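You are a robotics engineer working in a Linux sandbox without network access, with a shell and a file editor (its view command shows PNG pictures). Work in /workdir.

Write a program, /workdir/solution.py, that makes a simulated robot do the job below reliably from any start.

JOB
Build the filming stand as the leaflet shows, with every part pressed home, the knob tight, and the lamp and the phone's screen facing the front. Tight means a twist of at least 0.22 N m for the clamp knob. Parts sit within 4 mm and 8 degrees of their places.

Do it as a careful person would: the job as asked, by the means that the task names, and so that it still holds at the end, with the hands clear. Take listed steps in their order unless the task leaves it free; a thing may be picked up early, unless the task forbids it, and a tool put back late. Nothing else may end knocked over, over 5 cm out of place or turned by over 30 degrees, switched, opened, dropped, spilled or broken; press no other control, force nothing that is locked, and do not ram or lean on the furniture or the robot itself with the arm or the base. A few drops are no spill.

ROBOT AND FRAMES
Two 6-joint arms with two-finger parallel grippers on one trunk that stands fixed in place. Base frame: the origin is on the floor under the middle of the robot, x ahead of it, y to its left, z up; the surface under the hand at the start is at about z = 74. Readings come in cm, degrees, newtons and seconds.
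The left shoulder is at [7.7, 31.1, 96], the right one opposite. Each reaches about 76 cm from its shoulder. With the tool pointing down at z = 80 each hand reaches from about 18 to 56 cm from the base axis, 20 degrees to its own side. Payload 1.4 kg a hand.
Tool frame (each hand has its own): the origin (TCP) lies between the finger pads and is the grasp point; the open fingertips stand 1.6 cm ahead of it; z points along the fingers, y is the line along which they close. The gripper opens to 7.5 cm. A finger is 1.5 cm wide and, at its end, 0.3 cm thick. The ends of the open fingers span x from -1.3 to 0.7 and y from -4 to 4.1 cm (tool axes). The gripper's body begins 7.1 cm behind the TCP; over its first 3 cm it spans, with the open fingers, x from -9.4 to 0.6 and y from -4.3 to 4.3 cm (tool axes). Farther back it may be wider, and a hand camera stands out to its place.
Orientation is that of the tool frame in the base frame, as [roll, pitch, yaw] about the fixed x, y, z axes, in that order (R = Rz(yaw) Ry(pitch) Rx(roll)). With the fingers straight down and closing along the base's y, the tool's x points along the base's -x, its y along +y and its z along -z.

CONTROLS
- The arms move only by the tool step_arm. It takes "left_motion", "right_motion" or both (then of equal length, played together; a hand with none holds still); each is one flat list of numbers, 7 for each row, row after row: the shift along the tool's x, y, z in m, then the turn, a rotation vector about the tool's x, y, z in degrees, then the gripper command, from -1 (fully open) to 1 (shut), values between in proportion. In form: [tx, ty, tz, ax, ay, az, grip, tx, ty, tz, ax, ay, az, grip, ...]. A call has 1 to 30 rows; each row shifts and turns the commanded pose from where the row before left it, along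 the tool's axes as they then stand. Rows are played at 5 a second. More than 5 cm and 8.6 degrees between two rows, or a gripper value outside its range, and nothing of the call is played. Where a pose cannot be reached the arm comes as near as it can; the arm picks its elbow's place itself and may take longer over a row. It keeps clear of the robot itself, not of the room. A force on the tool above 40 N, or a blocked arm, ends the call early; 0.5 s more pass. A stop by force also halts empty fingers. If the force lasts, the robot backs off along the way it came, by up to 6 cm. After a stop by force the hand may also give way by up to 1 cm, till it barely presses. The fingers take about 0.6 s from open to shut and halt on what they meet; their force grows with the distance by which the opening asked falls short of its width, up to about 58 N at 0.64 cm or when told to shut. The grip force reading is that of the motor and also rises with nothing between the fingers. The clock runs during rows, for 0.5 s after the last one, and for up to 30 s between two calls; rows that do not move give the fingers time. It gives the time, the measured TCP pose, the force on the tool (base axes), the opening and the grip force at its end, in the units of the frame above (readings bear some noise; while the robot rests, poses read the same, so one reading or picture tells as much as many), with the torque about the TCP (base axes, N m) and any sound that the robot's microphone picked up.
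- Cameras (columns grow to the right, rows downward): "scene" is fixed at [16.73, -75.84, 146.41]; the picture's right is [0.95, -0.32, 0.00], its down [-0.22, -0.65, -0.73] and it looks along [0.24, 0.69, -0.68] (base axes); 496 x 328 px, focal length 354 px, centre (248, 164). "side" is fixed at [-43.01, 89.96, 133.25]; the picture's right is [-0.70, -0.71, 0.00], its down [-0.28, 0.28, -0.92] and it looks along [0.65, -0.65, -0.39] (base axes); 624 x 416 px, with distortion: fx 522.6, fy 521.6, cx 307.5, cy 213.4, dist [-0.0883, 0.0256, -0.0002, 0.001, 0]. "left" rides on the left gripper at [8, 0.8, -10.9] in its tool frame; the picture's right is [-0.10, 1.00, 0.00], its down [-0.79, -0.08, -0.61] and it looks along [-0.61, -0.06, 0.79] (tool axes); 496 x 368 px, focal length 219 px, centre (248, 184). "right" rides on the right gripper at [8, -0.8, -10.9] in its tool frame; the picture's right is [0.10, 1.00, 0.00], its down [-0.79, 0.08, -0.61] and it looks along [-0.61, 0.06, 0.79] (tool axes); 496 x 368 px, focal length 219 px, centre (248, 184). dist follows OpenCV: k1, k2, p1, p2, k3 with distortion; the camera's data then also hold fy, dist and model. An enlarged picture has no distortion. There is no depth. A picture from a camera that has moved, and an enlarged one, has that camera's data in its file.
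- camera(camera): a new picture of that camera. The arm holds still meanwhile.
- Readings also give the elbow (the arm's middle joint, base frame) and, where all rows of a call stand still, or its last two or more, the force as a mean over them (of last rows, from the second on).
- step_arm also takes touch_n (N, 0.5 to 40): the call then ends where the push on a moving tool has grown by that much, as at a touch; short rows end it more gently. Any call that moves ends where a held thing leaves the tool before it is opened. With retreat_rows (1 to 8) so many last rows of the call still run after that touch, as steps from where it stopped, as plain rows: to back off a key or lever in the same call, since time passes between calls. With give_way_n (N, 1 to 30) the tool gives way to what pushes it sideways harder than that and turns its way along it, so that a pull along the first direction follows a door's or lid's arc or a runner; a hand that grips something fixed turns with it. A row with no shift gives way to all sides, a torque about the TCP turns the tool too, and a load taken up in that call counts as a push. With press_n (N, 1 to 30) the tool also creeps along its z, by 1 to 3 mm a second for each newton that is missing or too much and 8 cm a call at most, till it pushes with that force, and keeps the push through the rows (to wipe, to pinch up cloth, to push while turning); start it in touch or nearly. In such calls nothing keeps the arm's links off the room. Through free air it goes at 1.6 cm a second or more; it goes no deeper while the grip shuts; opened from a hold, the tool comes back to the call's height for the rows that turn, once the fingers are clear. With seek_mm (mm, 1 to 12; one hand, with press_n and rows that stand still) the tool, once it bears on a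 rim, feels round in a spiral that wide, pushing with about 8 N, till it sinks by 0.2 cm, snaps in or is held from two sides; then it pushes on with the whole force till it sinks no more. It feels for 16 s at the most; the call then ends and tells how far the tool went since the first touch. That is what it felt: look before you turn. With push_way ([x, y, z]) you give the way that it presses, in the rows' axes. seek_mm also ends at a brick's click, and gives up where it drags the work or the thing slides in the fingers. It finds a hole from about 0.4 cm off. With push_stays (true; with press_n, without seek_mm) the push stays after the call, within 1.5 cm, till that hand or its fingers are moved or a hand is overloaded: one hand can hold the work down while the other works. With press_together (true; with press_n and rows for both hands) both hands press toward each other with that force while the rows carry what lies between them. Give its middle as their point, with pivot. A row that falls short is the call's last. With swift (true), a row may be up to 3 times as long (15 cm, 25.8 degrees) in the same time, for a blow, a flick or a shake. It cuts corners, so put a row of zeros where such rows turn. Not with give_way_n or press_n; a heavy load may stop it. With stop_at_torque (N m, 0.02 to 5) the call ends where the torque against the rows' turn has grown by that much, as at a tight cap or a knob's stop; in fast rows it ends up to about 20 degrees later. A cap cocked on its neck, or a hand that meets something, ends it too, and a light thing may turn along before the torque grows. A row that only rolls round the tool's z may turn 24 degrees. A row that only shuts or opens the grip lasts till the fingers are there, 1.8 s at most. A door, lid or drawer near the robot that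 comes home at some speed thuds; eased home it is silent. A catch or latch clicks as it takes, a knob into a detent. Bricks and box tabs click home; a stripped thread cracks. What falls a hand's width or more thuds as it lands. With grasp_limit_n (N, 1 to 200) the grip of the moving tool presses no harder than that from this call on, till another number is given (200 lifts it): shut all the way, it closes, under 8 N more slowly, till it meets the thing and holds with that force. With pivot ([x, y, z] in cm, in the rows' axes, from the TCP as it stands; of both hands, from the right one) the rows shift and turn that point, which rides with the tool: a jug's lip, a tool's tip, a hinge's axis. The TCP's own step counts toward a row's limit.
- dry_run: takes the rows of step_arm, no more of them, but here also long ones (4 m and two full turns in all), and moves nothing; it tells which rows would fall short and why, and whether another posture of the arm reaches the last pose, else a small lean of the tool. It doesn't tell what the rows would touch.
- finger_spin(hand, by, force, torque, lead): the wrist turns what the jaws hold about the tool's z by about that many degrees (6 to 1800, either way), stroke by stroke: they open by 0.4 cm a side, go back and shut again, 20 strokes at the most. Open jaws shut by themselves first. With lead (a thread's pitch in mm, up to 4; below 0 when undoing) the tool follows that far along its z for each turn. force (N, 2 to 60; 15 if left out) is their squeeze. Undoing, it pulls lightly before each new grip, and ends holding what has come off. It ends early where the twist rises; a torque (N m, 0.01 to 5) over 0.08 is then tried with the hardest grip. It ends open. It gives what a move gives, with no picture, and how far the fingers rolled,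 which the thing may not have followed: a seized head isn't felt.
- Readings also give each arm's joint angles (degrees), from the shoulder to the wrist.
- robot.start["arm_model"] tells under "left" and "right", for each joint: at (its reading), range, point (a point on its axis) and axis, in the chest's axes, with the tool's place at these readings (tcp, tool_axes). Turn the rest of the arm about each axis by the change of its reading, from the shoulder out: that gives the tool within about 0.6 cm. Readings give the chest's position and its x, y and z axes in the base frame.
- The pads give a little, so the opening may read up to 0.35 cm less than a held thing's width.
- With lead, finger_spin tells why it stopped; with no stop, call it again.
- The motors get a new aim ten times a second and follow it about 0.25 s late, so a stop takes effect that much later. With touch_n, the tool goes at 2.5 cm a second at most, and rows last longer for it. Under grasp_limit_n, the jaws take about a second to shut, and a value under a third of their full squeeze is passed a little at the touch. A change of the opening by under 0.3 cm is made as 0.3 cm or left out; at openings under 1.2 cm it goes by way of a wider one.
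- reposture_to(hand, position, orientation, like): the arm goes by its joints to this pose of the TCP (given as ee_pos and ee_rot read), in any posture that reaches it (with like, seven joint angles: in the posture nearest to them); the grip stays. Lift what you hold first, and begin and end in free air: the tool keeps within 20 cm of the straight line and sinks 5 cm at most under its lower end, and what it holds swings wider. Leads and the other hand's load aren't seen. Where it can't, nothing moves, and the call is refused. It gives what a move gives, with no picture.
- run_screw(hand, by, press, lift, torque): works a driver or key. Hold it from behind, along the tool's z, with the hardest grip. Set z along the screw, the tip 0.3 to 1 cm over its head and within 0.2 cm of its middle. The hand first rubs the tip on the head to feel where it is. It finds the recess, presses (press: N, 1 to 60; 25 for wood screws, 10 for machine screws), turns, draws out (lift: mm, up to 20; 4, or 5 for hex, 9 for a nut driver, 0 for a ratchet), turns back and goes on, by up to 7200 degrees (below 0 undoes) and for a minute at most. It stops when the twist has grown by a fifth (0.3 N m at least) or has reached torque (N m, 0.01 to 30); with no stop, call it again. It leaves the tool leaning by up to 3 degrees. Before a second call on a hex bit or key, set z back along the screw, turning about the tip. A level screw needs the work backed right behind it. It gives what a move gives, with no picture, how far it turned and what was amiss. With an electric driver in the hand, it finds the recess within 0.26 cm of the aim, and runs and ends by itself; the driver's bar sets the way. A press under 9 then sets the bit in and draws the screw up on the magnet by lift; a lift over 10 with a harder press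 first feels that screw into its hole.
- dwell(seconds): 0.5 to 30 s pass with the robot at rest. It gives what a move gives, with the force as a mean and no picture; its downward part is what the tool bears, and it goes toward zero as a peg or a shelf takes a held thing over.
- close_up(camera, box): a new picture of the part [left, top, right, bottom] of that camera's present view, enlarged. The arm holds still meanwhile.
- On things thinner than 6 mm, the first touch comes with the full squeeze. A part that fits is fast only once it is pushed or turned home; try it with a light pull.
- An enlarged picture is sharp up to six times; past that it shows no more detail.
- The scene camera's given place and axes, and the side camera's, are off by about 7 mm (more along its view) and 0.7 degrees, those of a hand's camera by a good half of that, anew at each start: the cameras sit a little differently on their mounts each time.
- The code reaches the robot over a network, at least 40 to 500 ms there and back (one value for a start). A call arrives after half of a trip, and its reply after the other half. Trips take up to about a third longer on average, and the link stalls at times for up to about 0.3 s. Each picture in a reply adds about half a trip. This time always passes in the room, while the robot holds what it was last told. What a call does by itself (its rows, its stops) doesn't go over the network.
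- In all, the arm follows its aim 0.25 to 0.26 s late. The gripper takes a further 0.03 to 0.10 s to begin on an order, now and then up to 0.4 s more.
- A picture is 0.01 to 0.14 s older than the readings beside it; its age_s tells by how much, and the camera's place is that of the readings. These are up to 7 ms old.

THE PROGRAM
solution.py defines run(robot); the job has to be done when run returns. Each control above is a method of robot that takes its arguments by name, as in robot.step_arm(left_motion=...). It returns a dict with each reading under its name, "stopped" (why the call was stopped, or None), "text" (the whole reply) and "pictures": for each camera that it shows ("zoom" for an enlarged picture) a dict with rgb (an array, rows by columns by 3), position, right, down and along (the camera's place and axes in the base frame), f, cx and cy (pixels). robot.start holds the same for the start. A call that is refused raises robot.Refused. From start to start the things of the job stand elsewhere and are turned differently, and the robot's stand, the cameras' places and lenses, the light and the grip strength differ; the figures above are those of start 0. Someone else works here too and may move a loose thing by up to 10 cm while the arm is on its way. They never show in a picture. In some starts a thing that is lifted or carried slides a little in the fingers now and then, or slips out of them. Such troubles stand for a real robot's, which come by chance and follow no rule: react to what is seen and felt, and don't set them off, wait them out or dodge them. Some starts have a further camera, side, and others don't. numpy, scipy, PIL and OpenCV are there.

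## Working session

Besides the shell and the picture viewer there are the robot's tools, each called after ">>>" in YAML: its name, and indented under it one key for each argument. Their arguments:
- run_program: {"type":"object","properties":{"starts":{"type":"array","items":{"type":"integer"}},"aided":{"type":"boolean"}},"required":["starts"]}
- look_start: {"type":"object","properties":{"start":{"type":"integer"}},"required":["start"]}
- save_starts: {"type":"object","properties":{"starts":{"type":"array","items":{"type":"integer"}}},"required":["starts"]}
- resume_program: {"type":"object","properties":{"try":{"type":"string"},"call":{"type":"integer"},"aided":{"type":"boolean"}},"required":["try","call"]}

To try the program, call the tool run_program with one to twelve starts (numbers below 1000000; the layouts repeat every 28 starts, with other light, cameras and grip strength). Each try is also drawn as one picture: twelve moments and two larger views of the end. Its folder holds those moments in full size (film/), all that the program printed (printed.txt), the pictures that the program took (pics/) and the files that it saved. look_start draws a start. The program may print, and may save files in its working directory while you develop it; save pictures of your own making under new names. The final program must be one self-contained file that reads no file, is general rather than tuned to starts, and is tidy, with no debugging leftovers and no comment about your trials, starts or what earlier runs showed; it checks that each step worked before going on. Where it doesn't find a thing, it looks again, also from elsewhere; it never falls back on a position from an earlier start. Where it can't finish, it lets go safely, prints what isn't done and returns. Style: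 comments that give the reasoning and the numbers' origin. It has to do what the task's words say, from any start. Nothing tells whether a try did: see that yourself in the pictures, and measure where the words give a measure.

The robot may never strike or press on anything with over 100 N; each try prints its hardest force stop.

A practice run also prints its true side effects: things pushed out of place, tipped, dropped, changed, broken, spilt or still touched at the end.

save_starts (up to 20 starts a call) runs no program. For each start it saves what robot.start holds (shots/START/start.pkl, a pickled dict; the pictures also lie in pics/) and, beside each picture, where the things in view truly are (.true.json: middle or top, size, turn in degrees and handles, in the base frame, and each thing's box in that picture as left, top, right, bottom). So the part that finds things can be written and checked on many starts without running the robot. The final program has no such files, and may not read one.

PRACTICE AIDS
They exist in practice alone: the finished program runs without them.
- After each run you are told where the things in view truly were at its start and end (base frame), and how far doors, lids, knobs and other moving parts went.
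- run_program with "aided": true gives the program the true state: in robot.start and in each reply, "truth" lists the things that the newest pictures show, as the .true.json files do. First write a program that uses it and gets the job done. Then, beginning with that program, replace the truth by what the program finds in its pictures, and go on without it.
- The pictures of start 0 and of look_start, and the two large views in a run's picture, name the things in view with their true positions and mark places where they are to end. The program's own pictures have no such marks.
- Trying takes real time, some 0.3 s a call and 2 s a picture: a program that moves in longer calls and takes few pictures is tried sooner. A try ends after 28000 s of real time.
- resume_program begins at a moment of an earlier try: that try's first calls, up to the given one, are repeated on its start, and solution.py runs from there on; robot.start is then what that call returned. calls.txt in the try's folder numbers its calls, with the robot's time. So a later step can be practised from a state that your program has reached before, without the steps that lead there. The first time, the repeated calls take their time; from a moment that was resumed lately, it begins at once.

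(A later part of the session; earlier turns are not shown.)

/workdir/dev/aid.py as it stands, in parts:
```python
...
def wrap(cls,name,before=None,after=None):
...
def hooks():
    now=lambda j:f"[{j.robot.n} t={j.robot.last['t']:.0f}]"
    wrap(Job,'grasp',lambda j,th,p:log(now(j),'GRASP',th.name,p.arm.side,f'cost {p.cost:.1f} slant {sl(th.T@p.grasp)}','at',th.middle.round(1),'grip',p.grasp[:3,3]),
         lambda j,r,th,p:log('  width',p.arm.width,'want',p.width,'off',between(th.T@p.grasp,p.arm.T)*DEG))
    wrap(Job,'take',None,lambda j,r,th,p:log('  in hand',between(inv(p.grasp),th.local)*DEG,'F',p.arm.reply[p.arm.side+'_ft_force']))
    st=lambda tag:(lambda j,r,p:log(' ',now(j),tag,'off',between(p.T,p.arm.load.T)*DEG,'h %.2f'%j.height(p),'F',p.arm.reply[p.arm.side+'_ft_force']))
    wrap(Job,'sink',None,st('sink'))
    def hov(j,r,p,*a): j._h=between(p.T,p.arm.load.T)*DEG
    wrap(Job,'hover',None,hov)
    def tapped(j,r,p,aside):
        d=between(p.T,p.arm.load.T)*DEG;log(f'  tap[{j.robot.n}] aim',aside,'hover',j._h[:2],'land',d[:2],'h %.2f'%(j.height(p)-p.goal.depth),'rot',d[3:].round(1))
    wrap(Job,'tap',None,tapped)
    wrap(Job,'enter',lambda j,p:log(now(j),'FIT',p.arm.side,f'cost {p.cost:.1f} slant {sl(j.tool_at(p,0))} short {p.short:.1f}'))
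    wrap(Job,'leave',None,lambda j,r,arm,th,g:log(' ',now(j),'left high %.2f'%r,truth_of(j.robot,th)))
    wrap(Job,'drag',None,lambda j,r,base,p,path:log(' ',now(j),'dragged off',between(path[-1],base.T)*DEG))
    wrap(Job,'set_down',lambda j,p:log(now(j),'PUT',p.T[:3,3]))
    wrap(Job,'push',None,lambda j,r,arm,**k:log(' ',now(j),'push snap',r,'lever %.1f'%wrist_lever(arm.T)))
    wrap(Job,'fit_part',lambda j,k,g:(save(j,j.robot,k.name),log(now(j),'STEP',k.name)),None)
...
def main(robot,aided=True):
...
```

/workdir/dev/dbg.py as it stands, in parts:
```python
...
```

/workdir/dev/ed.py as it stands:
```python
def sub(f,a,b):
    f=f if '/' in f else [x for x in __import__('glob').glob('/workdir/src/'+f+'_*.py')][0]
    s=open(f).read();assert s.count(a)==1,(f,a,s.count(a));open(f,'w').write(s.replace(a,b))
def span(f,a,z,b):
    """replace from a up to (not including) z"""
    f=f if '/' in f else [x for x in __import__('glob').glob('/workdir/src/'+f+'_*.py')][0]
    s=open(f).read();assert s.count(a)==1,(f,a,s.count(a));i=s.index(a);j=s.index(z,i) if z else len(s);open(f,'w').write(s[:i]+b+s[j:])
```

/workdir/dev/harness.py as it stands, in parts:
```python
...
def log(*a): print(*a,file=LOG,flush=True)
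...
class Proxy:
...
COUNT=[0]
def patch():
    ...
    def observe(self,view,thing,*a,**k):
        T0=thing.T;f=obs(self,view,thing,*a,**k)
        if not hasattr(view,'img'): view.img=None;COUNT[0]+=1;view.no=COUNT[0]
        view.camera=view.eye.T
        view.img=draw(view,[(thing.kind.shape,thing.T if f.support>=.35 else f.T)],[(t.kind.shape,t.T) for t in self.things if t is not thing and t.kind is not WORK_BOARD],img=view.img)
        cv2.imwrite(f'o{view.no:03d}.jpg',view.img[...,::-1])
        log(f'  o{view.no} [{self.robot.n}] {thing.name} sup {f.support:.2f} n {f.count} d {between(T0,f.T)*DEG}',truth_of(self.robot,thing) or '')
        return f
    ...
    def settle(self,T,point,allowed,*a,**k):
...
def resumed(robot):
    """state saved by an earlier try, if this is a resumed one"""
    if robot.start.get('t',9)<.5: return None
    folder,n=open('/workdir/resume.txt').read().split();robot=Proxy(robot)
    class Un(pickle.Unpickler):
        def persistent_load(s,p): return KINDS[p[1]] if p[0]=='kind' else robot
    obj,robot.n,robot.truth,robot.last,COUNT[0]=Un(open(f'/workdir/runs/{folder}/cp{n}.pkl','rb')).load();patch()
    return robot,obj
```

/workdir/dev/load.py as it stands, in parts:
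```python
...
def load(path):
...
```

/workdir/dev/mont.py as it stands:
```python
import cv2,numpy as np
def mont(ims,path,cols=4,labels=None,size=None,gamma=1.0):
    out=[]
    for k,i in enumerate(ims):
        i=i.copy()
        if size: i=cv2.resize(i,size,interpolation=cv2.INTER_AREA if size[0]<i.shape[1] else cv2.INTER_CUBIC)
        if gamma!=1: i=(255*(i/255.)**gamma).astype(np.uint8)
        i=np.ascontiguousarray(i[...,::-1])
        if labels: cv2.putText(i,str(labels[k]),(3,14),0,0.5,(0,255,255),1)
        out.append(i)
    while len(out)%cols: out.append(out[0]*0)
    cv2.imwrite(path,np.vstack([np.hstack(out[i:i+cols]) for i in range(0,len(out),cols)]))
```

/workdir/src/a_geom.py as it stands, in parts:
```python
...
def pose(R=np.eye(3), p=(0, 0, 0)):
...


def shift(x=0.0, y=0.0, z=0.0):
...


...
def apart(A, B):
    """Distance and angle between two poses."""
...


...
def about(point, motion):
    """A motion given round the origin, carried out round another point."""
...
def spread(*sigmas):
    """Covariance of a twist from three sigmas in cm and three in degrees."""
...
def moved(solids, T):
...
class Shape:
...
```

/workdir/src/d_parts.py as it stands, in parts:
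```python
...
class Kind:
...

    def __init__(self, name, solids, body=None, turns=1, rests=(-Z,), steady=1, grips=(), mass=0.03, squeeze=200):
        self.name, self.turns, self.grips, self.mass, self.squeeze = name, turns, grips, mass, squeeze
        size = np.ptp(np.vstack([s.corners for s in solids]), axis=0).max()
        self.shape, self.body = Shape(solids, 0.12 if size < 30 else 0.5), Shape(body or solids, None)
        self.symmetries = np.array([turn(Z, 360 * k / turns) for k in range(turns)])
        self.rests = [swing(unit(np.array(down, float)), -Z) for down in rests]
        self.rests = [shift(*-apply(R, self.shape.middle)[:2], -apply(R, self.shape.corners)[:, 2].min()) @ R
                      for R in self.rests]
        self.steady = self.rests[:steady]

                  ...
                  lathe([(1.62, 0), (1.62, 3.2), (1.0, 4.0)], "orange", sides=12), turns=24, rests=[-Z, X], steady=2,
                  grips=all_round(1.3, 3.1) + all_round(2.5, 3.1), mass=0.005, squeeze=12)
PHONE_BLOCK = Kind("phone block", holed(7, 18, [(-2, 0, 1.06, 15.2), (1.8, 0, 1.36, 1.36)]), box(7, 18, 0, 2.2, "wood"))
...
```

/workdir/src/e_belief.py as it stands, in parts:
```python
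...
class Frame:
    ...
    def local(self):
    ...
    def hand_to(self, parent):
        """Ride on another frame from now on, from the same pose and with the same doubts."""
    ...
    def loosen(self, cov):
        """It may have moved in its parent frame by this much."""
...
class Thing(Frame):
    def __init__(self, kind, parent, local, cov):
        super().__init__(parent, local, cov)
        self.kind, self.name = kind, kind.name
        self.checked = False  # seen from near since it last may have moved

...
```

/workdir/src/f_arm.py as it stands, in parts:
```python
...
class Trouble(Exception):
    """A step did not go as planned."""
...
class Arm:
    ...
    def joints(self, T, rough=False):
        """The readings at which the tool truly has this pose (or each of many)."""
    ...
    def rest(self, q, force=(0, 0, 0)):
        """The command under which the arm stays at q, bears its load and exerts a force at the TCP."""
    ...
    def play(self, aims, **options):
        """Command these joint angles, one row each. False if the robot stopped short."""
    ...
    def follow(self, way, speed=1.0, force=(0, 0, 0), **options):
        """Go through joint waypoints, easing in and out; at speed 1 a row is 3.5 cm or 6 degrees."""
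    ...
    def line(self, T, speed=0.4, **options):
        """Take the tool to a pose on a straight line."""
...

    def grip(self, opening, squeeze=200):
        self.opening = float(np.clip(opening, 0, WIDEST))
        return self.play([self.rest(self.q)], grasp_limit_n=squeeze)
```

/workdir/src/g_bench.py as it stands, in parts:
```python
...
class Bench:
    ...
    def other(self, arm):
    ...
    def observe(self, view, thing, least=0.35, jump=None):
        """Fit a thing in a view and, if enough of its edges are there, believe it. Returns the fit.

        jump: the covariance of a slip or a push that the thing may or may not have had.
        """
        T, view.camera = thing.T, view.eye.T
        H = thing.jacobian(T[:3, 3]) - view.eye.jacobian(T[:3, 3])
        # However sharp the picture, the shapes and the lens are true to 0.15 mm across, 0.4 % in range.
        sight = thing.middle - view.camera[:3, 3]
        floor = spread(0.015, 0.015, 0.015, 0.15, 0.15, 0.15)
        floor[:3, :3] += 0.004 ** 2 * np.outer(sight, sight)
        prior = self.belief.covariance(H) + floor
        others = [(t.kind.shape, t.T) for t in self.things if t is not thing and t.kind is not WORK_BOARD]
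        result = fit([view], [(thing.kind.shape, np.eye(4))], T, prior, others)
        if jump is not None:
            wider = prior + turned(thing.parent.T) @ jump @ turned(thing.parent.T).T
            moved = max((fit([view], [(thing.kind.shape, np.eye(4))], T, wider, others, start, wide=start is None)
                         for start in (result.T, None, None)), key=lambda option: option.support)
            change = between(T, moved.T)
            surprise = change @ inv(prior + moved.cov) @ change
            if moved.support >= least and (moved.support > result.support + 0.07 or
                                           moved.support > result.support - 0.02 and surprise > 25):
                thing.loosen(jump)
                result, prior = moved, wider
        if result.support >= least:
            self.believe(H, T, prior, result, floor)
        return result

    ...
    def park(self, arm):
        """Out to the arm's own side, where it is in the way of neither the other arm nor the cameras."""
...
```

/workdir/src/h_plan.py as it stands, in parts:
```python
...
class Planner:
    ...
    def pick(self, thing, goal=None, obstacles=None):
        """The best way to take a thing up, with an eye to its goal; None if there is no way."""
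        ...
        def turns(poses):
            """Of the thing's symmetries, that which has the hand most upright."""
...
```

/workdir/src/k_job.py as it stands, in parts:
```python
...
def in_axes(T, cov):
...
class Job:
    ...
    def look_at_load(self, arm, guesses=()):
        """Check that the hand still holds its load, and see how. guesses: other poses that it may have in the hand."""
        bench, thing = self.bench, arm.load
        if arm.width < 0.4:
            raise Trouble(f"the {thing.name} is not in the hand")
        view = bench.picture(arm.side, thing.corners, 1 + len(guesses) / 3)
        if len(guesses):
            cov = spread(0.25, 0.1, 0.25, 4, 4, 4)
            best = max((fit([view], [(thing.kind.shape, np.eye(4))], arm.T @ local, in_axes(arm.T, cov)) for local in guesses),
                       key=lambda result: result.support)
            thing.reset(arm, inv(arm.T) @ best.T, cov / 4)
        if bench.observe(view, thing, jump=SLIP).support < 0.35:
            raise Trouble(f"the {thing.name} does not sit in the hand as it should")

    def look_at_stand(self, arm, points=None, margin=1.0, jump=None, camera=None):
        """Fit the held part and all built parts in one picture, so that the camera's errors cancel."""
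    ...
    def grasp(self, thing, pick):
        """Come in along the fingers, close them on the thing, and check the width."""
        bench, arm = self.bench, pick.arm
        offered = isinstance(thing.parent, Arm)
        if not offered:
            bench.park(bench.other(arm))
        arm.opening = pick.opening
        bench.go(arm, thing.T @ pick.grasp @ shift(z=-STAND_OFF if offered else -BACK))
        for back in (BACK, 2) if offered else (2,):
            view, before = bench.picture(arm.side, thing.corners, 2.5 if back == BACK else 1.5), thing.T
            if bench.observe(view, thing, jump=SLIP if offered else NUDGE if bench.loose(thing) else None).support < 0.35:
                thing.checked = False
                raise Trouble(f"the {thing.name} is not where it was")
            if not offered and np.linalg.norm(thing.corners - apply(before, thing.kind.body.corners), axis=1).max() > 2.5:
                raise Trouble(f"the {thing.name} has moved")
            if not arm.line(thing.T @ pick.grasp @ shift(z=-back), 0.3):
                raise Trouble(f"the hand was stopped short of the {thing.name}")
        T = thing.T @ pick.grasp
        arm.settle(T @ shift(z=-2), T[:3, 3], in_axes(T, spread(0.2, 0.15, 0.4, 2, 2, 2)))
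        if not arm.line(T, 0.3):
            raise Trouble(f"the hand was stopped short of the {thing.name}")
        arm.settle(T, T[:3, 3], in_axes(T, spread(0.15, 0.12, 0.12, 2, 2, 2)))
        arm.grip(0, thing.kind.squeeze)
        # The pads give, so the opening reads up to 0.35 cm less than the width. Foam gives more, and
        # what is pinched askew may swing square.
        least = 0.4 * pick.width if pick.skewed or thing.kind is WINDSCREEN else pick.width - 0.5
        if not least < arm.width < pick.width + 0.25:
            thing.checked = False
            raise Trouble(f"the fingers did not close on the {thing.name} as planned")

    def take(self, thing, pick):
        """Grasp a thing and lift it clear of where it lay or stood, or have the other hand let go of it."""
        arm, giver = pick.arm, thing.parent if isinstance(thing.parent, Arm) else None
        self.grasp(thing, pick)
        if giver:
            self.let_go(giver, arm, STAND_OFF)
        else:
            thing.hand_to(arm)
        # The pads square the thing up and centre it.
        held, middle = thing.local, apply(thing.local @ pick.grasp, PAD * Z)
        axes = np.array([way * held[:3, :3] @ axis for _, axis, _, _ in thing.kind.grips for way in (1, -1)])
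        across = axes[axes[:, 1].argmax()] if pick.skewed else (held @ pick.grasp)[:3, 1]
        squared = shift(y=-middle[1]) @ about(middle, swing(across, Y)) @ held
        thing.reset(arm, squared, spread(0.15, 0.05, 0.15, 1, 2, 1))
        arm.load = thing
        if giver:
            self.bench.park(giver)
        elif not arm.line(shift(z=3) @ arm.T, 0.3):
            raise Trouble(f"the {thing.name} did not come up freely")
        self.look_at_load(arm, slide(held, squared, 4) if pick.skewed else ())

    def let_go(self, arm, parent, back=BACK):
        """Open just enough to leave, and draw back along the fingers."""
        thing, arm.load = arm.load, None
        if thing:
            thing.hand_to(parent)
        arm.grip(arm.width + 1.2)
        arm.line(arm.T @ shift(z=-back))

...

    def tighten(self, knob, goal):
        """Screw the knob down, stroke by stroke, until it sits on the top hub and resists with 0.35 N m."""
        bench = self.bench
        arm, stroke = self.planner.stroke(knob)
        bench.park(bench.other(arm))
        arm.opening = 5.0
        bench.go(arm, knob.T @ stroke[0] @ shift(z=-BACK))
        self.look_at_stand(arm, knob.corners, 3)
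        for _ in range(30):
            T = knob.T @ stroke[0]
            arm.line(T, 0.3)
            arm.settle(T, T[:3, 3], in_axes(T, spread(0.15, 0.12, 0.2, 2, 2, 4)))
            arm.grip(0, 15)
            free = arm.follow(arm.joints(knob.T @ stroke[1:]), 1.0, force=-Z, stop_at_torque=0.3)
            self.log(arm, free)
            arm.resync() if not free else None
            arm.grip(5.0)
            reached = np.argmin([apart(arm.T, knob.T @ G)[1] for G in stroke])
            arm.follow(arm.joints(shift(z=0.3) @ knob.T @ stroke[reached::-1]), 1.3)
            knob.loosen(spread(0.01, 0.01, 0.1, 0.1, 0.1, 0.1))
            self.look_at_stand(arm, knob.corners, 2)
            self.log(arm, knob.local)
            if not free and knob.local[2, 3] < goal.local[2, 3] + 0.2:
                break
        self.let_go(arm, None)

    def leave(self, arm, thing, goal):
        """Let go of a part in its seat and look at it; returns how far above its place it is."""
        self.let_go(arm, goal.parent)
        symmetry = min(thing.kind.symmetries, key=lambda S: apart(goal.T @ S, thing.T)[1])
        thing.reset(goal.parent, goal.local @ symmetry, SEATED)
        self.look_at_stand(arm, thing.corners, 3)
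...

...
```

```bash
cd /workdir; ./py - <<'E'
from ed import *
span('k','    def tighten(self, knob, goal):','    def leave(','''    def tighten(self, knob, goal):
        """Screw the knob down, stroke by stroke, until it sits on the top hub and a fresh stroke hardly turns it.

        The strokes stop at 0.42 N m: about twice what is asked for, since the reading is rough, and half what the thread bears.
        """
        bench = self.bench
        arm, stroke = self.planner.stroke(knob)
        bench.park(bench.other(arm))
        arm.opening = 5.0
        bench.go(arm, knob.T @ stroke[0] @ shift(z=-BACK))
        self.look_at_stand(arm, knob.corners, 3)
        # The thread takes six turns.
        for _ in range(4 + 600 // len(stroke)):
            T = knob.T @ stroke[0]
            arm.line(T, 0.3)
            arm.settle(T, T[:3, 3], in_axes(T, spread(0.15, 0.12, 0.2, 2, 2, 4)))
            arm.grip(0)
            if not 3.2 < arm.width < 3.9:
                raise Trouble("the fingers did not close on the knob")
            arm.follow(arm.joints(knob.T @ stroke[1:]), 0.7, force=-Z, stop_at_torque=0.42)
            resists = "torque" in str(arm.reply["stopped"])
            arm.grip(5.0)
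            reached = np.argmin([apart(arm.T, knob.T @ G)[1] for G in stroke])
            arm.follow(arm.joints(shift(z=0.3) @ knob.T @ stroke[reached::-1]), 1.3)
            knob.loosen(spread(0.01, 0.01, 0.1, 0.1, 0.1, 0.1))
            self.look_at_stand(arm, knob.corners, 2)
            if resists and reached < 5 and knob.local[2, 3] < goal.local[2, 3] + 0.25:
                return self.let_go(arm, None)
        raise Trouble("the knob does not get tight")

''')
sub('/workdir/dev/aid.py',"""    wrap(Job,'sink'""","""    wrap(Arm,'grip',None,lambda a,r,o,s=200:log('    grip',o,s,'->',a.width,a.reply[a.side+'_gripper_force']) if o==0 else None)
    wrap(Job,'sink'""")
E
cat > solution.py <<'E'
import sys; sys.path[:0]=['/workdir/dev','/workdir/src']
import aid
def run(robot): aid.main(robot)
E
echo "030_start18 817" > resume.txt
```

```text
(no output)
```

>>> resume_program:
  try: "030_start18"
  call: 817
  aided: true

```text
start 18: the program ran to its end; ended at 1307 s after 15 calls; force stops 0; side effects: rig muff is still touched; picture: runs/036_start18/film.png
truly, at the start (base frame, cm): stand base middle [46.1, 2.2, 76.3], turned -92.0 degrees; spacer sleeve middle [39.0, 38.0, 75.5], turned 158.0 degrees; short stand arm middle [52.4, 41.0, 75.6], turned 170.0 degrees; spacer sleeve middle [41.9, 29.1, 75.5], turned 50.0 degrees; long stand arm middle [58.8, 24.6, 75.6], turned 103.0 degrees; spacer sleeve middle [32.4, 44.0, 75.5], turned 42.0 degrees; medium stand arm middle [60.5, 7.4, 75.6], turned -58.0 degrees; phone middle [51.5, -14.0, 78.6], turned 178.0 degrees; shutter remote middle [29.9, 1.4, 75.4], turned -103.0 degrees; square column middle [55.5, -38.2, 82.4], turned 153.0 degrees; clamp knob middle [38.6, -14.4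, 75.6], turned -30.0 degrees; microphone middle [63.9, -32.5, 75.4], turned -2.0 degrees; foam windscreen middle [33.1, -36.0, 76.1], turned -175.0 degrees; video lamp middle [47.6, -40.1, 75.6], turned 57.0 degrees; phone cradle middle [52.1, -21.4, 75.5], turned -6.0 degrees; phone block middle [51.5, -16.0, 75.7], turned -92.0 degrees
truly, at the end (base frame, cm): stand base middle [36.3, 13.0, 76.3], turned -88.0 degrees; spacer sleeve middle [38.8, 13.1, 83.1], turned 92.0 degrees; short stand arm middle [38.6, 16.5, 81.2], turned -88.0 degrees; spacer sleeve middle [38.8, 13.1, 79.3], turned 92.0 degrees; long stand arm middle [38.9, 7.6, 84.8], turned -88.0 degrees; spacer sleeve middle [38.8, 13.1, 87.0], turned 2.0 degrees; medium stand arm middle [35.0, 12.9, 88.7], turned -88.0 degrees; phone middle [30.4, 12.6, 93.5], turned -88.0 degrees; shutter remote middle [33.1, 6.1, 76.7], turned -88.0 degrees; clamp knob middle [38.7, 13.0, 91.5], turned 9.0 degrees; microphone middle [38.4, 20.5, 83.9], turned -88.0 degrees; foam windscreen middle [33.1, -36.0, 76.1], turned -175.0 degrees; video lamp middle [39.2, 1.4, 87.5], turned -88.0 degrees; phone cradle middle [30.7, 12.7, 89.8], turned 92.0 degrees; parts block middle [49.9, -30.9, 75.7], turned -92.0 degrees; phone block middle [51.3, -15.9, 75.7], turned -92.0 degrees
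```

```bash
cd /workdir; ./l2 18 . 'settle\|cands\|CHECK\|aid.py\|^left\|^right' 200 | head -50
```

```text
runs/036_start18
[817 t=1277] STEP windscreen
 o181 [821] windscreen sup .76 n 129 d [-.53 .01 .26 -.15 .52 -8.87] true [33.1, -36.0, 76.1] yaw -175.0 tilt 89 est-true [-.13 .02 .1]
[821 t=1291] GRASP windscreen right cost 4.7 slant 1 at [33. -36. 76.2] grip [-.7 -. 1.3]
 o182 [823] windscreen sup .64 n 164 d [.07 -.06 .03 -.12 -.09 -.25] true [33.1, -36.0, 76.1] yaw -175.0 tilt 89 est-true [-.09 -.01 .1]
 grip 0 12 -> 4.62 .0
Traceback (most recent call last):
 File "/workdir/src/k_job.py", line 313, in fit_part
 plan = self.fetch(thing, goal)
 File "/workdir/src/k_job.py", line 119, in fetch
 self.lift(thing, goal)
 ~~~~~~~~~^^^^^^^^^^^^^
 File "/workdir/src/k_job.py", line 112, in lift
 self.take(thing, pick)
 ~~~~~~~~~^^^^^^^^^^^^^
 File "/workdir/src/k_job.py", line 81, in take
 self.grasp(thing, pick)
 ~~~~~~~~~~^^^^^^^^^^^^^
 File "/workdir/src/k_job.py", line 76, in grasp
 raise Trouble(f"the fingers did not close on the {thing.name} as planned")
f_arm.Trouble: the fingers did not close on the windscreen as planned
```

```bash
cd /workdir; ./py - <<'E'
from ed import *
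span('f','    def grip(self, opening',None,'''    def grip(self, opening, squeeze=200):
        """Work the fingers, and wait until they are there or bear on something."""
        self.opening = float(np.clip(opening, 0, WIDEST))
        for _ in range(5):
            self.play([self.rest(self.q)], grasp_limit_n=squeeze)
            bearing = self.opening == 0 and self.reply[self.side + "_gripper_force"] > 0.6 * min(squeeze, 40)
            if bearing or abs(self.width - self.opening) < 0.35:
                break
''')
E
```

```text
(no output)
```

>>> resume_program:
  try: "030_start18"
  call: 817
  aided: true

```text
start 18: the program ran to its end; ended at 1305 s after 14 calls; force stops 0; side effects: rig muff is still touched; picture: runs/037_start18/film.png
truly, at the start (base frame, cm): stand base middle [46.1, 2.2, 76.3], turned -92.0 degrees; spacer sleeve middle [39.0, 38.0, 75.5], turned 158.0 degrees; short stand arm middle [52.4, 41.0, 75.6], turned 170.0 degrees; spacer sleeve middle [41.9, 29.1, 75.5], turned 50.0 degrees; long stand arm middle [58.8, 24.6, 75.6], turned 103.0 degrees; spacer sleeve middle [32.4, 44.0, 75.5], turned 42.0 degrees; medium stand arm middle [60.5, 7.4, 75.6], turned -58.0 degrees; phone middle [51.5, -14.0, 78.6], turned 178.0 degrees; shutter remote middle [29.9, 1.4, 75.4], turned -103.0 degrees; square column middle [55.5, -38.2, 82.4], turned 153.0 degrees; clamp knob middle [38.6, -14.4, 75.6], turned -30.0 degrees; microphone middle [63.9, -32.5, 75.4], turned -2.0 degrees; foam windscreen middle [33.1, -36.0, 76.1], turned -175.0 degrees; video lamp middle [47.6, -40.1, 75.6], turned 57.0 degrees; phone cradle middle [52.1, -21.4, 75.5], turned -6.0 degrees; phone block middle [51.5, -16.0, 75.7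], turned -92.0 degrees
truly, at the end (base frame, cm): stand base middle [36.3, 13.0, 76.3], turned -88.0 degrees; spacer sleeve middle [38.8, 13.1, 83.1], turned 92.0 degrees; short stand arm middle [38.6, 16.5, 81.2], turned -88.0 degrees; spacer sleeve middle [38.8, 13.1, 79.3], turned 92.0 degrees; long stand arm middle [39.0, 7.6, 84.8], turned -88.0 degrees; spacer sleeve middle [38.8, 13.1, 87.0], turned 2.0 degrees; medium stand arm middle [35.0, 12.9, 88.7], turned -88.0 degrees; phone middle [30.4, 12.6, 93.5], turned -88.0 degrees; shutter remote middle [33.1, 6.1, 76.7], turned -88.0 degrees; square column middle [38.8, 13.0, 83.6], turned -88.0 degrees; clamp knob middle [38.7, 13.0, 91.5], turned 9.0 degrees; microphone middle [38.4, 20.5, 83.9], turned -88.0 degrees; foam windscreen middle [32.1, -35.8, 79.1], turned -177.0 degrees; video lamp middle [39.2, 1.4, 87.5], turned -87.0 degrees; phone cradle middle [30.7, 12.7, 89.8], turned 92.0 degrees; parts block middle [49.9, -30.9, 75.7], turned -92.0 degrees
```

```bash
cd /workdir; ./l2 18 . 'settle\|cands\|CHECK\|aid.py\|^left\|^right\|  o[0-9]* [^ ]* [^wm]\|medium' 200 | head -70
```

```text
runs/037_start18
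[817 t=1277] STEP windscreen
 o181 [821] windscreen sup .78 n 129 d [-.54 . .25 -.1 .67 -8.9] true [33.1, -36.0, 76.1] yaw -175.0 tilt 89 est-true [-.13 .01 .09]
[821 t=1291] GRASP windscreen right cost 4.7 slant 1 at [33. -36. 76.2] grip [-.7 -. 1.3]
 o182 [823] windscreen sup .64 n 164 d [.08 -.06 .05 -.13 -.16 -.25] true [33.1, -36.0, 76.1] yaw -175.0 tilt 89 est-true [-.09 -.02 .11]
 grip 0 12 -> 2.63 9.8
 width 2.63 want 3.1 off [-.36 .14 -.13 .09 .03 -.31]
 o183 [831] windscreen sup .23 n 119 d [-.04 -.29 -.22 -1.59 -.12 .29] true [32.1, -35.8, 79.0] yaw -177.0 tilt 88 est-true [-.05 .02 .15]
Traceback (most recent call last):
 File "/workdir/src/k_job.py", line 313, in fit_part
 plan = self.fetch(thing, goal)
 File "/workdir/src/k_job.py", line 119, in fetch
 self.lift(thing, goal)
 ~~~~~~~~~^^^^^^^^^^^^^
 File "/workdir/src/k_job.py", line 112, in lift
 self.take(thing, pick)
 ~~~~~~~~~^^^^^^^^^^^^^
 File "/workdir/src/k_job.py", line 97, in take
 self.look_at_load(arm, slide(held, squared, 4) if pick.skewed else ())
 ~~~~~~~~~~~~~~~~~^^^^^^^^^^^^^^^^^^^^^^^^^^^^^^^^^^^^^^^^^^^^^^^^^^^^^
 File "/workdir/src/k_job.py", line 36, in look_at_load
 raise Trouble(f"the {thing.name} does not sit in the hand as it should")
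f_arm.Trouble: the windscreen does not sit in the hand as it should
```

```bash
cd /workdir; ./py -c "
from dbg import *
import glob
f=sorted(glob.glob('runs/037_start18/o*.jpg'))
ims=[cv2.imread(x)[...,::-1] for x in f[0:3]]
mont(ims,'v/a.png',3,size=(400,297))"
```

```text
(no output)
```

View /workdir/v/a.png

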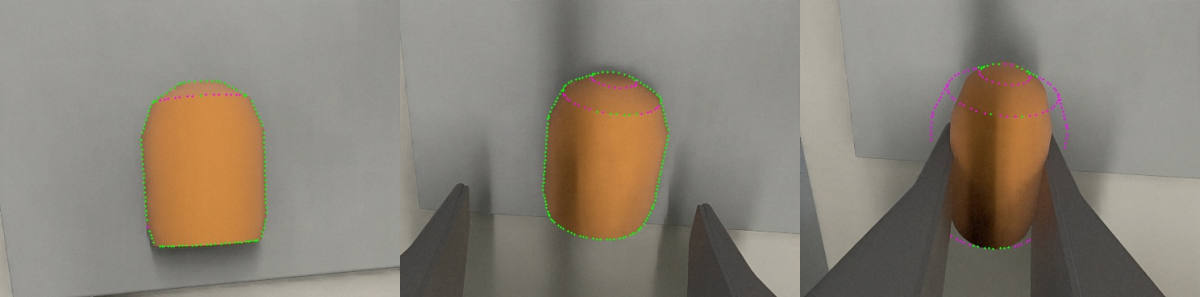

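```bash
cd /workdir; ./py - <<'E'
from ed import *
sub('d','mass=0.005, squeeze=12','mass=0.005, squeeze=4')
sub('e','self.kind, self.name = kind, kind.name','self.kind, self.name, self.shape = kind, kind.name, kind.shape')
sub('g','others = [(t.kind.shape, t.T) for t in self.things if t is not thing and t.kind is not WORK_BOARD]','others = [(t.shape, t.T) for t in self.things if t is not thing and t.kind is not WORK_BOARD]')
sub('g','result = fit([view], [(thing.kind.shape, np.eye(4))], T, prior, others)','result = fit([view], [(thing.shape, np.eye(4))], T, prior, others)')
sub('g','moved = max((fit([view], [(thing.kind.shape, np.eye(4))]','moved = max((fit([view], [(thing.shape, np.eye(4))]')
sub('k','[(thing.kind.shape, np.eye(4))], arm.T @ local','[(thing.shape, np.eye(4))], arm.T @ local')
sub('k','''        arm.load = thing
        if giver:''','''        arm.load = thing
        if thing.kind is WINDSCREEN:
            # Foam flattens between the pads.
            squash = np.eye(3) + (min(1, (arm.width + 0.05) / 3.3) - 1) * np.outer(squared[1, :3], squared[1, :3])
            thing.shape = Shape(moved(thing.kind.shape.solids, about(thing.kind.shape.middle, pose(squash))))
        if giver:''')
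sub('k','''            thing.hand_to(parent)
        arm.grip(arm.width + 1.2)''','''            thing.hand_to(parent)
            thing.shape = thing.kind.shape
        arm.grip(max(arm.width, 3.2 * (thing is not None and thing.kind is WINDSCREEN)) + 1.2)''')
sub('/workdir/dev/harness.py',"obj,robot.n,robot.truth,robot.last,COUNT[0]=Un(open(f'/workdir/runs/{folder}/cp{n}.pkl','rb')).load();patch()","obj,robot.n,robot.truth,robot.last,COUNT[0]=Un(open(f'/workdir/runs/{folder}/cp{n}.pkl','rb')).load();patch()\n    for t in obj.bench.things: t.shape=t.kind.shape")
sub('/workdir/dev/harness.py',"[(thing.kind.shape,thing.T if","[(thing.shape,thing.T if")
E
```

```text
(no output)
```

>>> resume_program:
  try: "030_start18"
  call: 817
  aided: true

```text
start 18: the program ran to its end; ended at 1385 s after 65 calls; force stops 0; side effects: none; picture: runs/038_start18/film.png
truly, at the start (base frame, cm): stand base middle [46.1, 2.2, 76.3], turned -92.0 degrees; spacer sleeve middle [39.0, 38.0, 75.5], turned 158.0 degrees; short stand arm middle [52.4, 41.0, 75.6], turned 170.0 degrees; spacer sleeve middle [41.9, 29.1, 75.5], turned 50.0 degrees; long stand arm middle [58.8, 24.6, 75.6], turned 103.0 degrees; spacer sleeve middle [32.4, 44.0, 75.5], turned 42.0 degrees; medium stand arm middle [60.5, 7.4, 75.6], turned -58.0 degrees; phone middle [51.5, -14.0, 78.6], turned 178.0 degrees; shutter remote middle [29.9, 1.4, 75.4], turned -103.0 degrees; square column middle [55.5, -38.2, 82.4], turned 153.0 degrees; clamp knob middle [38.6, -14.4, 75.6], turned -30.0 degrees; microphone middle [63.9, -32.5, 75.4], turned -2.0 degrees; foam windscreen middle [33.1, -36.0, 76.1], turned -175.0 degrees; video lamp middle [47.6, -40.1, 75.6], turned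 57.0 degrees; phone cradle middle [52.1, -21.4, 75.5], turned -6.0 degrees; phone block middle [51.5, -16.0, 75.7], turned -92.0 degrees
truly, at the end (base frame, cm): stand base middle [36.3, 13.0, 76.3], turned -88.0 degrees; spacer sleeve middle [38.8, 13.1, 83.1], turned 92.0 degrees; short stand arm middle [38.5, 16.5, 81.2], turned -86.0 degrees; spacer sleeve middle [38.8, 13.1, 79.3], turned 92.0 degrees; long stand arm middle [39.0, 7.6, 84.9], turned -88.0 degrees; spacer sleeve middle [38.8, 13.0, 87.0], turned 2.0 degrees; medium stand arm middle [35.0, 12.9, 88.8], turned -88.0 degrees; phone middle [30.4, 12.6, 93.5], turned -88.0 degrees; shutter remote middle [33.1, 6.1, 76.7], turned -88.0 degrees; square column middle [38.7, 13.0, 83.6], turned -88.0 degrees; clamp knob middle [38.7, 13.0, 91.5], turned 9.0 degrees; microphone middle [38.2, 20.6, 83.9], turned -87.0 degrees; foam windscreen middle [49.9, 12.4, 76.1], turned 40.0 degrees; video lamp middle [39.2, 1.4, 87.5], turned -87.0 degrees; phone cradle middle [30.7, 12.7, 89.9], turned 92.0 degrees; work board middle [46.1, 2.3, 74.3], turned -92.0 degrees
```

```bash
cd /workdir; ./l2 18 . 'settle\|cands\|CHECK\|aid.py\|^left\|^right\|  o[0-9]* [^ ]* [^wm]\|medium' 200 | head -70
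```

```text
runs/038_start18
[817 t=1277] STEP windscreen
 o181 [821] windscreen sup .77 n 129 d [-.54 .02 .25 -.15 .55 -8.89] true [33.1, -36.0, 76.1] yaw -175.0 tilt 89 est-true [-.13 .02 .09]
[821 t=1291] GRASP windscreen right cost 4.7 slant 1 at [33. -36. 76.2] grip [-.7 -. 1.3]
 o182 [823] windscreen sup .65 n 169 d [.09 -.07 .04 -.12 -.28 -.22] true [33.1, -36.0, 76.1] yaw -175.0 tilt 89 est-true [-.09 -.01 .1]
 grip 0 4 -> 2.45 4.3
 width 2.45 want 3.1 off [-.47 .15 -.16 -.24 .18 -.1]
 o183 [836] windscreen sup .47 n 151 d [-.05 .32 .75 3.55 .07 -.67] true [32.1, -35.7, 79.1] yaw 178.0 tilt 89 est-true [-.13 .25 .88]
 in hand [.21 -.08 -.89 .31 3.8 .59] F [-.2, -.6, -4.7]
 o184 [838] windscreen sup .56 n 143 d [-.03 -.14 .08 -5.14 -2.72 -3.82] true [27.2, -21.0, 87.0] yaw -128.0 tilt 39 est-true [-.18 -.54 .9]
[838 t=1315] GRASP windscreen left cost 5.1 slant 41 at [27. -21.5 87.9] grip [-. . 3.2]
 o185 [841] windscreen sup .59 n 141 d [-.15 .69 -.88 2.04 3.02 3.04] true [27.1, -21.0, 87.0] yaw -128.0 tilt 39 est-true [-.17 .04 .16]
 o186 [843] windscreen sup .62 n 144 d [-.02 -.02 -.14 -.04 -.07 -.51] true [27.1, -20.9, 87.0] yaw -128.0 tilt 39 est-true [-.16 -.07 .07]
 grip 0 4 -> 2.93 4.6
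 width 2.93 want 3.1 off [-.07 -.03 -. .2 -.27 .18]
 o187 [855] windscreen sup .46 n 138 d [.62 -.62 -.89 1.85 3.13 -2.25] true [27.0, -21.0, 86.9] yaw -128.0 tilt 37 est-true [.68 -.66 -.68]
 in hand [-.6 .03 1.08 -2.08 4.06 -.08] F [.4, 1.5, .3]
[855 t=1345] FIT left cost .5 slant 4 short .0
 o188 [857] windscreen sup .44 n 112 d [.05 .06 -.26 -5.55 1.55 -2.45] true [37.8, 19.5, 91.6] yaw -51.0 tilt 4 est-true [.44 .9 -1.08]
 o189 [858] microphone sup .51 n 50 d [.03 .05 .01 .03 -.04 -.17] true [38.4, 20.5, 83.9] yaw -88.0 tilt 0 est-true [.04 .07 -.21]
 o189 [858] windscreen sup .49 n 55 d [-.07 -.05 .51 11.25 -3.21 .46] true [37.9, 19.5, 91.6] yaw -51.0 tilt 4 est-true [.15 .38 -.61]
 o190 [861] microphone sup .66 n 130 d [.02 .02 .08 .09 .06 -.04] true [38.4, 20.5, 83.9] yaw -88.0 tilt 0 est-true [.05 .08 -.21]
 o190 [861] windscreen sup .38 n 119 d [-.02 . .03 .31 .05 -1.27] true [38.1, 20.3, 90.1] yaw -48.0 tilt 1 est-true [.21 .29 -.61]
 o191 [864] microphone sup .17 n 48 d [-.13 .24 -.14 .03 -.1 .] true [38.4, 20.5, 83.9] yaw -88.0 tilt 0 est-true [.05 .08 -.21]
 o191 [864] windscreen sup .14 n 57 d [-.28 .13 -.06 .1 .05 .6] true [38.2, 20.2, 89.8] yaw -47.0 tilt 1 est-true [.2 .35 -.58]
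 o192 [865] microphone sup .00 n 0 d [. . . . . .] true [38.4, 20.5, 83.9] yaw -88.0 tilt 0 est-true [.05 .08 -.21]
 o192 [865] windscreen sup .00 n 0 d [. . . . . .] true [38.2, 20.2, 89.8] yaw -47.0 tilt 1 est-true [.2 .35 -.58]
 o193 [866] microphone sup .67 n 126 d [.01 .01 .07 .08 -.06 -.06] true [38.4, 20.5, 83.9] yaw -88.0 tilt 0 est-true [.05 .08 -.21]
 o193 [866] windscreen sup .42 n 117 d [-.01 .08 .08 1.88 .57 -1.02] true [38.2, 20.2, 89.8] yaw -47.0 tilt 1 est-true [.21 .38 -.57]
 tap[869] aim [-. -.01] hover [-.02 .03] land [-.46 .01] h -.56 rot [.2 1. -.1]
 [871 t=1369] sink off [.1 -.27 .14 -.64 -.42 -.17] h .14 F [.5, .5, 3.5]
 [874 t=1373.8] step_arm {} stopped: stopped in row 3 (left hand): the held thing left the tool; the commanded pose is now the measured one {'stopped in row 3 (left hand)': 'the held thing left the to
 [876 t=1376] push snap False lever 4.0
 o194 [879] microphone sup .73 n 20 d [-.1 .01 .04 .03 -.12 .12] true [38.2, 20.6, 83.9] yaw -87.0 tilt 1 est-true [.24 -.03 -.21]
 o195 [880] windscreen sup .17 n 180 d [.1 -.12 .04 -.19 1.27 .07] true [49.9, 12.4, 76.1] yaw 40.0 tilt 89 est-true [-11.48 8.22 9.34]
 [880 t=1379] left high .00 true [49.9, 12.4, 76.1] yaw 40.0 tilt 89 est-true [-11.48 8.22 9.34]
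[880 t=1379] GRASP windscreen left cost 1.2 slant 14 at [38.4 20.6 85.4] grip [-. .18 3.18]
 o196 [882] windscreen sup .07 n 174 d [.07 -.04 .01 -. -.2 .31] true [49.9, 12.4, 76.1] yaw 40.0 tilt 89 est-true [-11.48 8.22 9.34]
Traceback (most recent call last):
 File "/workdir/src/k_job.py", line 331, in fit_part
 self.grasp(thing, pick)
 ~~~~~~~~~~^^^^^^^^^^^^^
 File "/workdir/src/k_job.py", line 60, in grasp
 raise Trouble(f"the {thing.name} is not where it was")
f_arm.Trouble: the windscreen is not where it was
```

```bash
cd /workdir; ./py -c "
from dbg import *
ims=[cv2.imread(f'runs/038_start18/o{x}.jpg')[...,::-1] for x in (183,185,187,189,190,193)]
mont(ims,'v/a.png',3,size=(400,297))"
```

```text
(no output)
```

View /workdir/v/a.png

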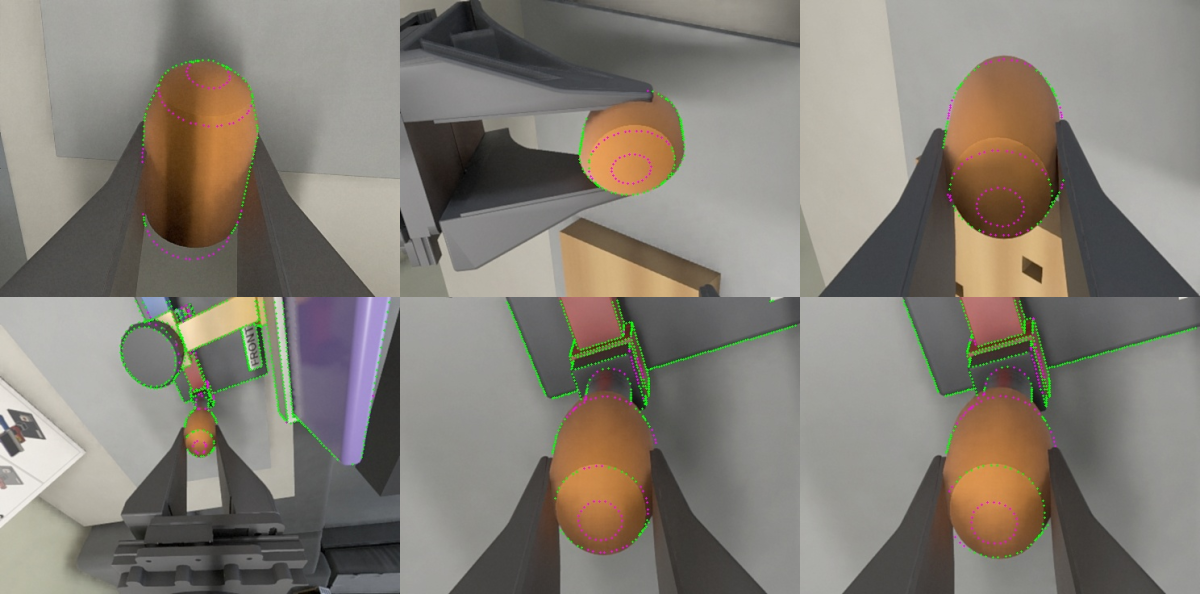

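```bash
cd /workdir; ./py - <<'E'
from ed import *
sub('d','mass=0.005, squeeze=4','mass=0.005, soft=True')
sub('d','mass=0.03, squeeze=200):','mass=0.03, soft=False):')
sub('d','self.name, self.turns, self.grips, self.mass, self.squeeze = name, turns, grips, mass, squeeze','self.name, self.turns, self.grips, self.mass, self.soft = name, turns, grips, mass, soft')
span('f','    def grip(self, opening',None,'''    def grip(self, opening):
        """Work the fingers, and wait until they are there or bear on something."""
        self.opening = float(np.clip(opening, 0, WIDEST))
        for _ in range(4):
            self.play([self.rest(self.q)])
            if abs(self.width - self.opening) < 0.3 or self.width > self.opening and self.reply[self.side + "_gripper_force"] > 20:
                break
''')
sub('k','''        arm.grip(0, thing.kind.squeeze)
        # The pads give, so the opening reads up to 0.35 cm less than the width. Foam gives more, and
        # what is pinched askew may swing square.
        least = 0.4 * pick.width if pick.skewed or thing.kind is WINDSCREEN else pick.width - 0.5
''','''        arm.grip(pick.width - 0.3 if thing.kind.soft else 0)
        # The pads give, so the opening reads up to 0.35 cm less than the width. What is pinched askew may swing square.
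        least = 0.4 * pick.width if pick.skewed else pick.width - 0.5
''')
sub('k','if thing.kind is WINDSCREEN:\n            # Foam','if thing.kind.soft:\n            # Foam')
sub('k','(arm.width + 0.05) / 3.3','arm.width / 3.3')
sub('k','thing is not None and thing.kind is WINDSCREEN','thing is not None and thing.kind.soft')
sub('g','''        floor[:3, :3] += 0.004 ** 2 * np.outer(sight, sight)
''','''        floor[:3, :3] += (0.004 if thing.shape is thing.kind.shape else 0.04) ** 2 * np.outer(sight, sight)
''')
sub('g','''0.4 % in range.
''','''0.4 % in range.
        # The shape of squashed foam is ten times less sure.
''')
sub('/workdir/dev/aid.py',"lambda a,r,o,s=200:log('    grip',o,s,'->',a.width,a.reply[a.side+'_gripper_force']) if o==0 else None","lambda a,r,o:log('    grip %.1f'%o,'->',a.width,a.reply[a.side+'_gripper_force']) if o<3 else None")
E
```

```text
(no output)
```

>>> resume_program:
  try: "030_start18"
  call: 817
  aided: true

```text
start 18: the program ran to its end; ended at 1431 s after 92 calls; force stops 0; side effects: rig muff is still touched; picture: runs/039_start18/film.png
truly, at the start (base frame, cm): stand base middle [46.1, 2.2, 76.3], turned -92.0 degrees; spacer sleeve middle [39.0, 38.0, 75.5], turned 158.0 degrees; short stand arm middle [52.4, 41.0, 75.6], turned 170.0 degrees; spacer sleeve middle [41.9, 29.1, 75.5], turned 50.0 degrees; long stand arm middle [58.8, 24.6, 75.6], turned 103.0 degrees; spacer sleeve middle [32.4, 44.0, 75.5], turned 42.0 degrees; medium stand arm middle [60.5, 7.4, 75.6], turned -58.0 degrees; phone middle [51.5, -14.0, 78.6], turned 178.0 degrees; shutter remote middle [29.9, 1.4, 75.4], turned -103.0 degrees; square column middle [55.5, -38.2, 82.4], turned 153.0 degrees;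 clamp knob middle [38.6, -14.4, 75.6], turned -30.0 degrees; microphone middle [63.9, -32.5, 75.4], turned -2.0 degrees; foam windscreen middle [33.1, -36.0, 76.1], turned -175.0 degrees; video lamp middle [47.6, -40.1, 75.6], turned 57.0 degrees; phone cradle middle [52.1, -21.4, 75.5], turned -6.0 degrees; phone block middle [51.5, -16.0, 75.7], turned -92.0 degrees
truly, at the end (base frame, cm): stand base middle [36.3, 13.0, 76.3], turned -88.0 degrees; spacer sleeve middle [38.8, 13.1, 83.1], turned 92.0 degrees; short stand arm middle [38.6, 16.6, 81.2], turned -88.0 degrees; spacer sleeve middle [38.8, 13.1, 79.3], turned 92.0 degrees; long stand arm middle [39.0, 7.6, 84.8], turned -88.0 degrees; spacer sleeve middle [38.8, 13.0, 87.0], turned 2.0 degrees; medium stand arm middle [35.0, 12.9, 88.7], turned -88.0 degrees; phone middle [30.4, 12.5, 93.5], turned -88.0 degrees; shutter remote middle [33.1, 6.1, 76.7], turned -88.0 degrees; square column middle [38.8, 13.0, 83.6], turned -88.0 degrees; clamp knob middle [38.7, 13.0, 91.5], turned 9.0 degrees; microphone middle [38.4, 20.5, 83.9], turned -88.0 degrees; foam windscreen middle [32.2, -12.4, 76.6], turned -90.0 degrees; video lamp middle [39.2, 1.4, 87.5], turned -87.0 degrees; phone cradle middle [30.7, 12.7, 89.8], turned 92.0 degrees; phone block middle [51.3, -15.9, 75.7], turned -92.0 degrees
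```

```bash
cd /workdir; ./l2 18 . 'settle\|cands\|CHECK\|aid.py\|^left\|^right\|  o[0-9]* [^ ]* [^w]\|sup 0.00' 200 | head -70
```

```text
runs/039_start18
[817 t=1277] STEP windscreen
 o181 [821] windscreen sup .77 n 129 d [-.52 .01 .25 -.17 .52 -8.88] true [33.1, -36.0, 76.1] yaw -175.0 tilt 89 est-true [-.12 .02 .09]
[821 t=1291] GRASP windscreen right cost 4.7 slant 1 at [33. -36. 76.2] grip [-.7 -. 1.3]
 o182 [823] windscreen sup .64 n 164 d [.07 -.08 .02 -.13 -.1 -.23] true [33.1, -36.0, 76.1] yaw -175.0 tilt 89 est-true [-.08 -.02 .1]
 grip 2.8 -> 2.62 2.1
 width 2.62 want 3.1 off [-.08 .02 -.03 -.73 -.34 -.16]
 o183 [832] windscreen sup .37 n 157 d [-.07 .64 1.47 2.55 -.32 -.69] true [32.3, -35.8, 78.9] yaw -178.0 tilt 88 est-true [-.08 -.1 .48]
 in hand [-.13 -.06 -.19 -.14 3.27 .61] F [-.2, .8, -4.1]
 o184 [834] windscreen sup .42 n 159 d [-.31 -.49 1.38 .13 .1 -.05] true [31.9, -18.5, 88.6] yaw -122.0 tilt 38 est-true [-.14 -.44 .45]
[834 t=1311] GRASP windscreen left cost 4.9 slant 36 at [31.8 -18.9 89.] grip [. . 3.2]
 o185 [837] windscreen sup .56 n 151 d [-.15 .46 -.26 -1.16 6.75 .5] true [31.9, -18.4, 88.6] yaw -122.0 tilt 38 est-true [.05 -.26 .]
 o186 [839] windscreen sup .57 n 149 d [-.15 .22 .14 -.28 -.85 -1.72] true [31.9, -18.4, 88.6] yaw -122.0 tilt 38 est-true [.06 -.24 -.05]
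 [848 t=1333.7] step_arm {} stopped: stopped in row 1 (left hand): the held thing left the tool; the commanded pose is now the measured one {'stopped in row 1 (left hand)': 'the held thing left the to
 grip 2.8 -> 2.8 .1
 width 2.8 want 3.1 off [-.03 -.02 .02 .25 -.26 .03]
 o187 [852] windscreen sup .51 n 148 d [-.15 .64 .66 .35 -8.66 1.12] true [31.9, -18.4, 88.6] yaw -119.0 tilt 36 est-true [-.08 -.01 .24]
 in hand [-.12 .06 -.42 -1.42 -7.28 4.26] F [-.1, .4, .2]
[852 t=1343] PUT [31.97 -12.32 74.55]
 o188 [854] windscreen sup .47 n 144 d [-.21 -.05 .36 . .04 .63] true [31.9, -12.1, 78.2] yaw -85.0 tilt 2 est-true [-.1 -.01 .27]
 o189 [860] windscreen sup .68 n 162 d [.15 -.02 .2 -.04 .01 -.38] true [31.8, -12.1, 76.6] yaw -85.0 tilt 0 est-true [-. -.02 -.04]
[860 t=1357] GRASP windscreen left cost 1.2 slant 0 at [31.8 -12.1 76.6] grip [. -. 3.2]
 o190 [863] windscreen sup .70 n 180 d [.14 -.05 .16 -. -.47 .41] true [31.8, -12.1, 76.6] yaw -85.0 tilt 0 est-true [.02 -.02 -.04]
 [872 t=1379.6] step_arm {} stopped: stopped in row 1 (left hand): the held thing left the tool; the commanded pose is now the measured one {'stopped in row 1 (left hand)': 'the held thing left the to
 grip 2.8 -> 2.7 2.5
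 width 2.7 want 3.1 off [. -.01 -.04 -.23 -.03 .25]
 o191 [874] windscreen sup .51 n 154 d [.27 .15 .49 -.31 .83 .24] true [31.8, -11.9, 79.2] yaw -85.0 tilt 1 est-true [-.05 -.12 .13]
 in hand [.02 -. -.08 .21 -.75 -.23] F [.0, 2.0, -3.4]
[874 t=1381] PUT [32.02 -11.98 74.55]
 o192 [876] windscreen sup .53 n 156 d [.24 .1 .51 -2.03 2.52 2.07] true [31.9, -12.0, 78.5] yaw -87.0 tilt 0 est-true [.25 -.01 .36]
 o193 [881] windscreen sup .69 n 173 d [-.11 -.16 .12 .11 -.39 -.68] true [32.1, -11.7, 76.6] yaw -89.0 tilt 0 est-true [-.13 -.15 -.05]
[881 t=1392] GRASP windscreen left cost 1.2 slant 0 at [32. -11.8 76.6] grip [. -. 3.2]
 o194 [883] windscreen sup .70 n 175 d [.19 .07 -. .09 -.21 .2] true [32.1, -11.7, 76.6] yaw -89.0 tilt 0 est-true [-.06 -.12 -.05]
 grip 2.8 -> 2.83 1.6
 width 2.83 want 3.1 off [.04 -.14 .05 .01 -.08 .03]
 o195 [894] windscreen sup .56 n 165 d [.4 .19 .86 -4.47 8.16 -4.38] true [32.1, -11.7, 79.2] yaw -89.0 tilt 0 est-true [.33 .07 .52]
 in hand [.17 .02 -.34 .62 -9.32 4.41] F [-.2, -.2, -2.4]
[894 t=1409] PUT [32.14 -12.39 74.54]
 o196 [896] windscreen sup .51 n 169 d [.21 .1 .52 .22 -.13 -.81] true [32.0, -12.3, 77.9] yaw -90.0 tilt 9 est-true [.31 .04 .58]
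 o197 [903] windscreen sup .67 n 150 d [-.21 -.26 .15 .08 -.28 -.33] true [32.2, -12.4, 76.6] yaw -90.0 tilt 0 est-true [-.07 . -.05]
[903 t=1423] GRASP windscreen left cost 1.2 slant 0 at [32.1 -12.4 76.5] grip [. -. 3.2]
 o198 [905] windscreen sup .70 n 180 d [.09 -.03 .06 -.02 -.26 .19] true [32.2, -12.4, 76.6] yaw -90.0 tilt 0 est-true [-.05 -. -.05]
 grip 2.8 -> 2.76 2.3
 width 2.76 want 3.1 off [-.02 .03 .08 .06 -.2 -.06]
 [909 t=1431.2] step_arm {} stopped: stopped in row 1 (left hand): the held thing left the tool; the commanded pose is now the measured one {'stopped in row 1 (left hand)': 'the held thing left the to
Traceback (most recent call last):
 File "/workdir/src/k_job.py", line 317, in fit_part
 plan = self.fetch(thing, goal)
 File "/workdir/src/k_job.py", line 123, in fetch
 self.lift(thing, goal)
 ~~~~~~~~~^^^^^^^^^^^^^
 File "/workdir/src/k_job.py", line 116, in lift
 self.take(thing, pick)
 ~~~~~~~~~^^^^^^^^^^^^^
 File "/workdir/src/k_job.py", line 99, in take
 raise Trouble(f"the {thing.name} did not come up freely")
f_arm.Trouble: the windscreen did not come up freely
```

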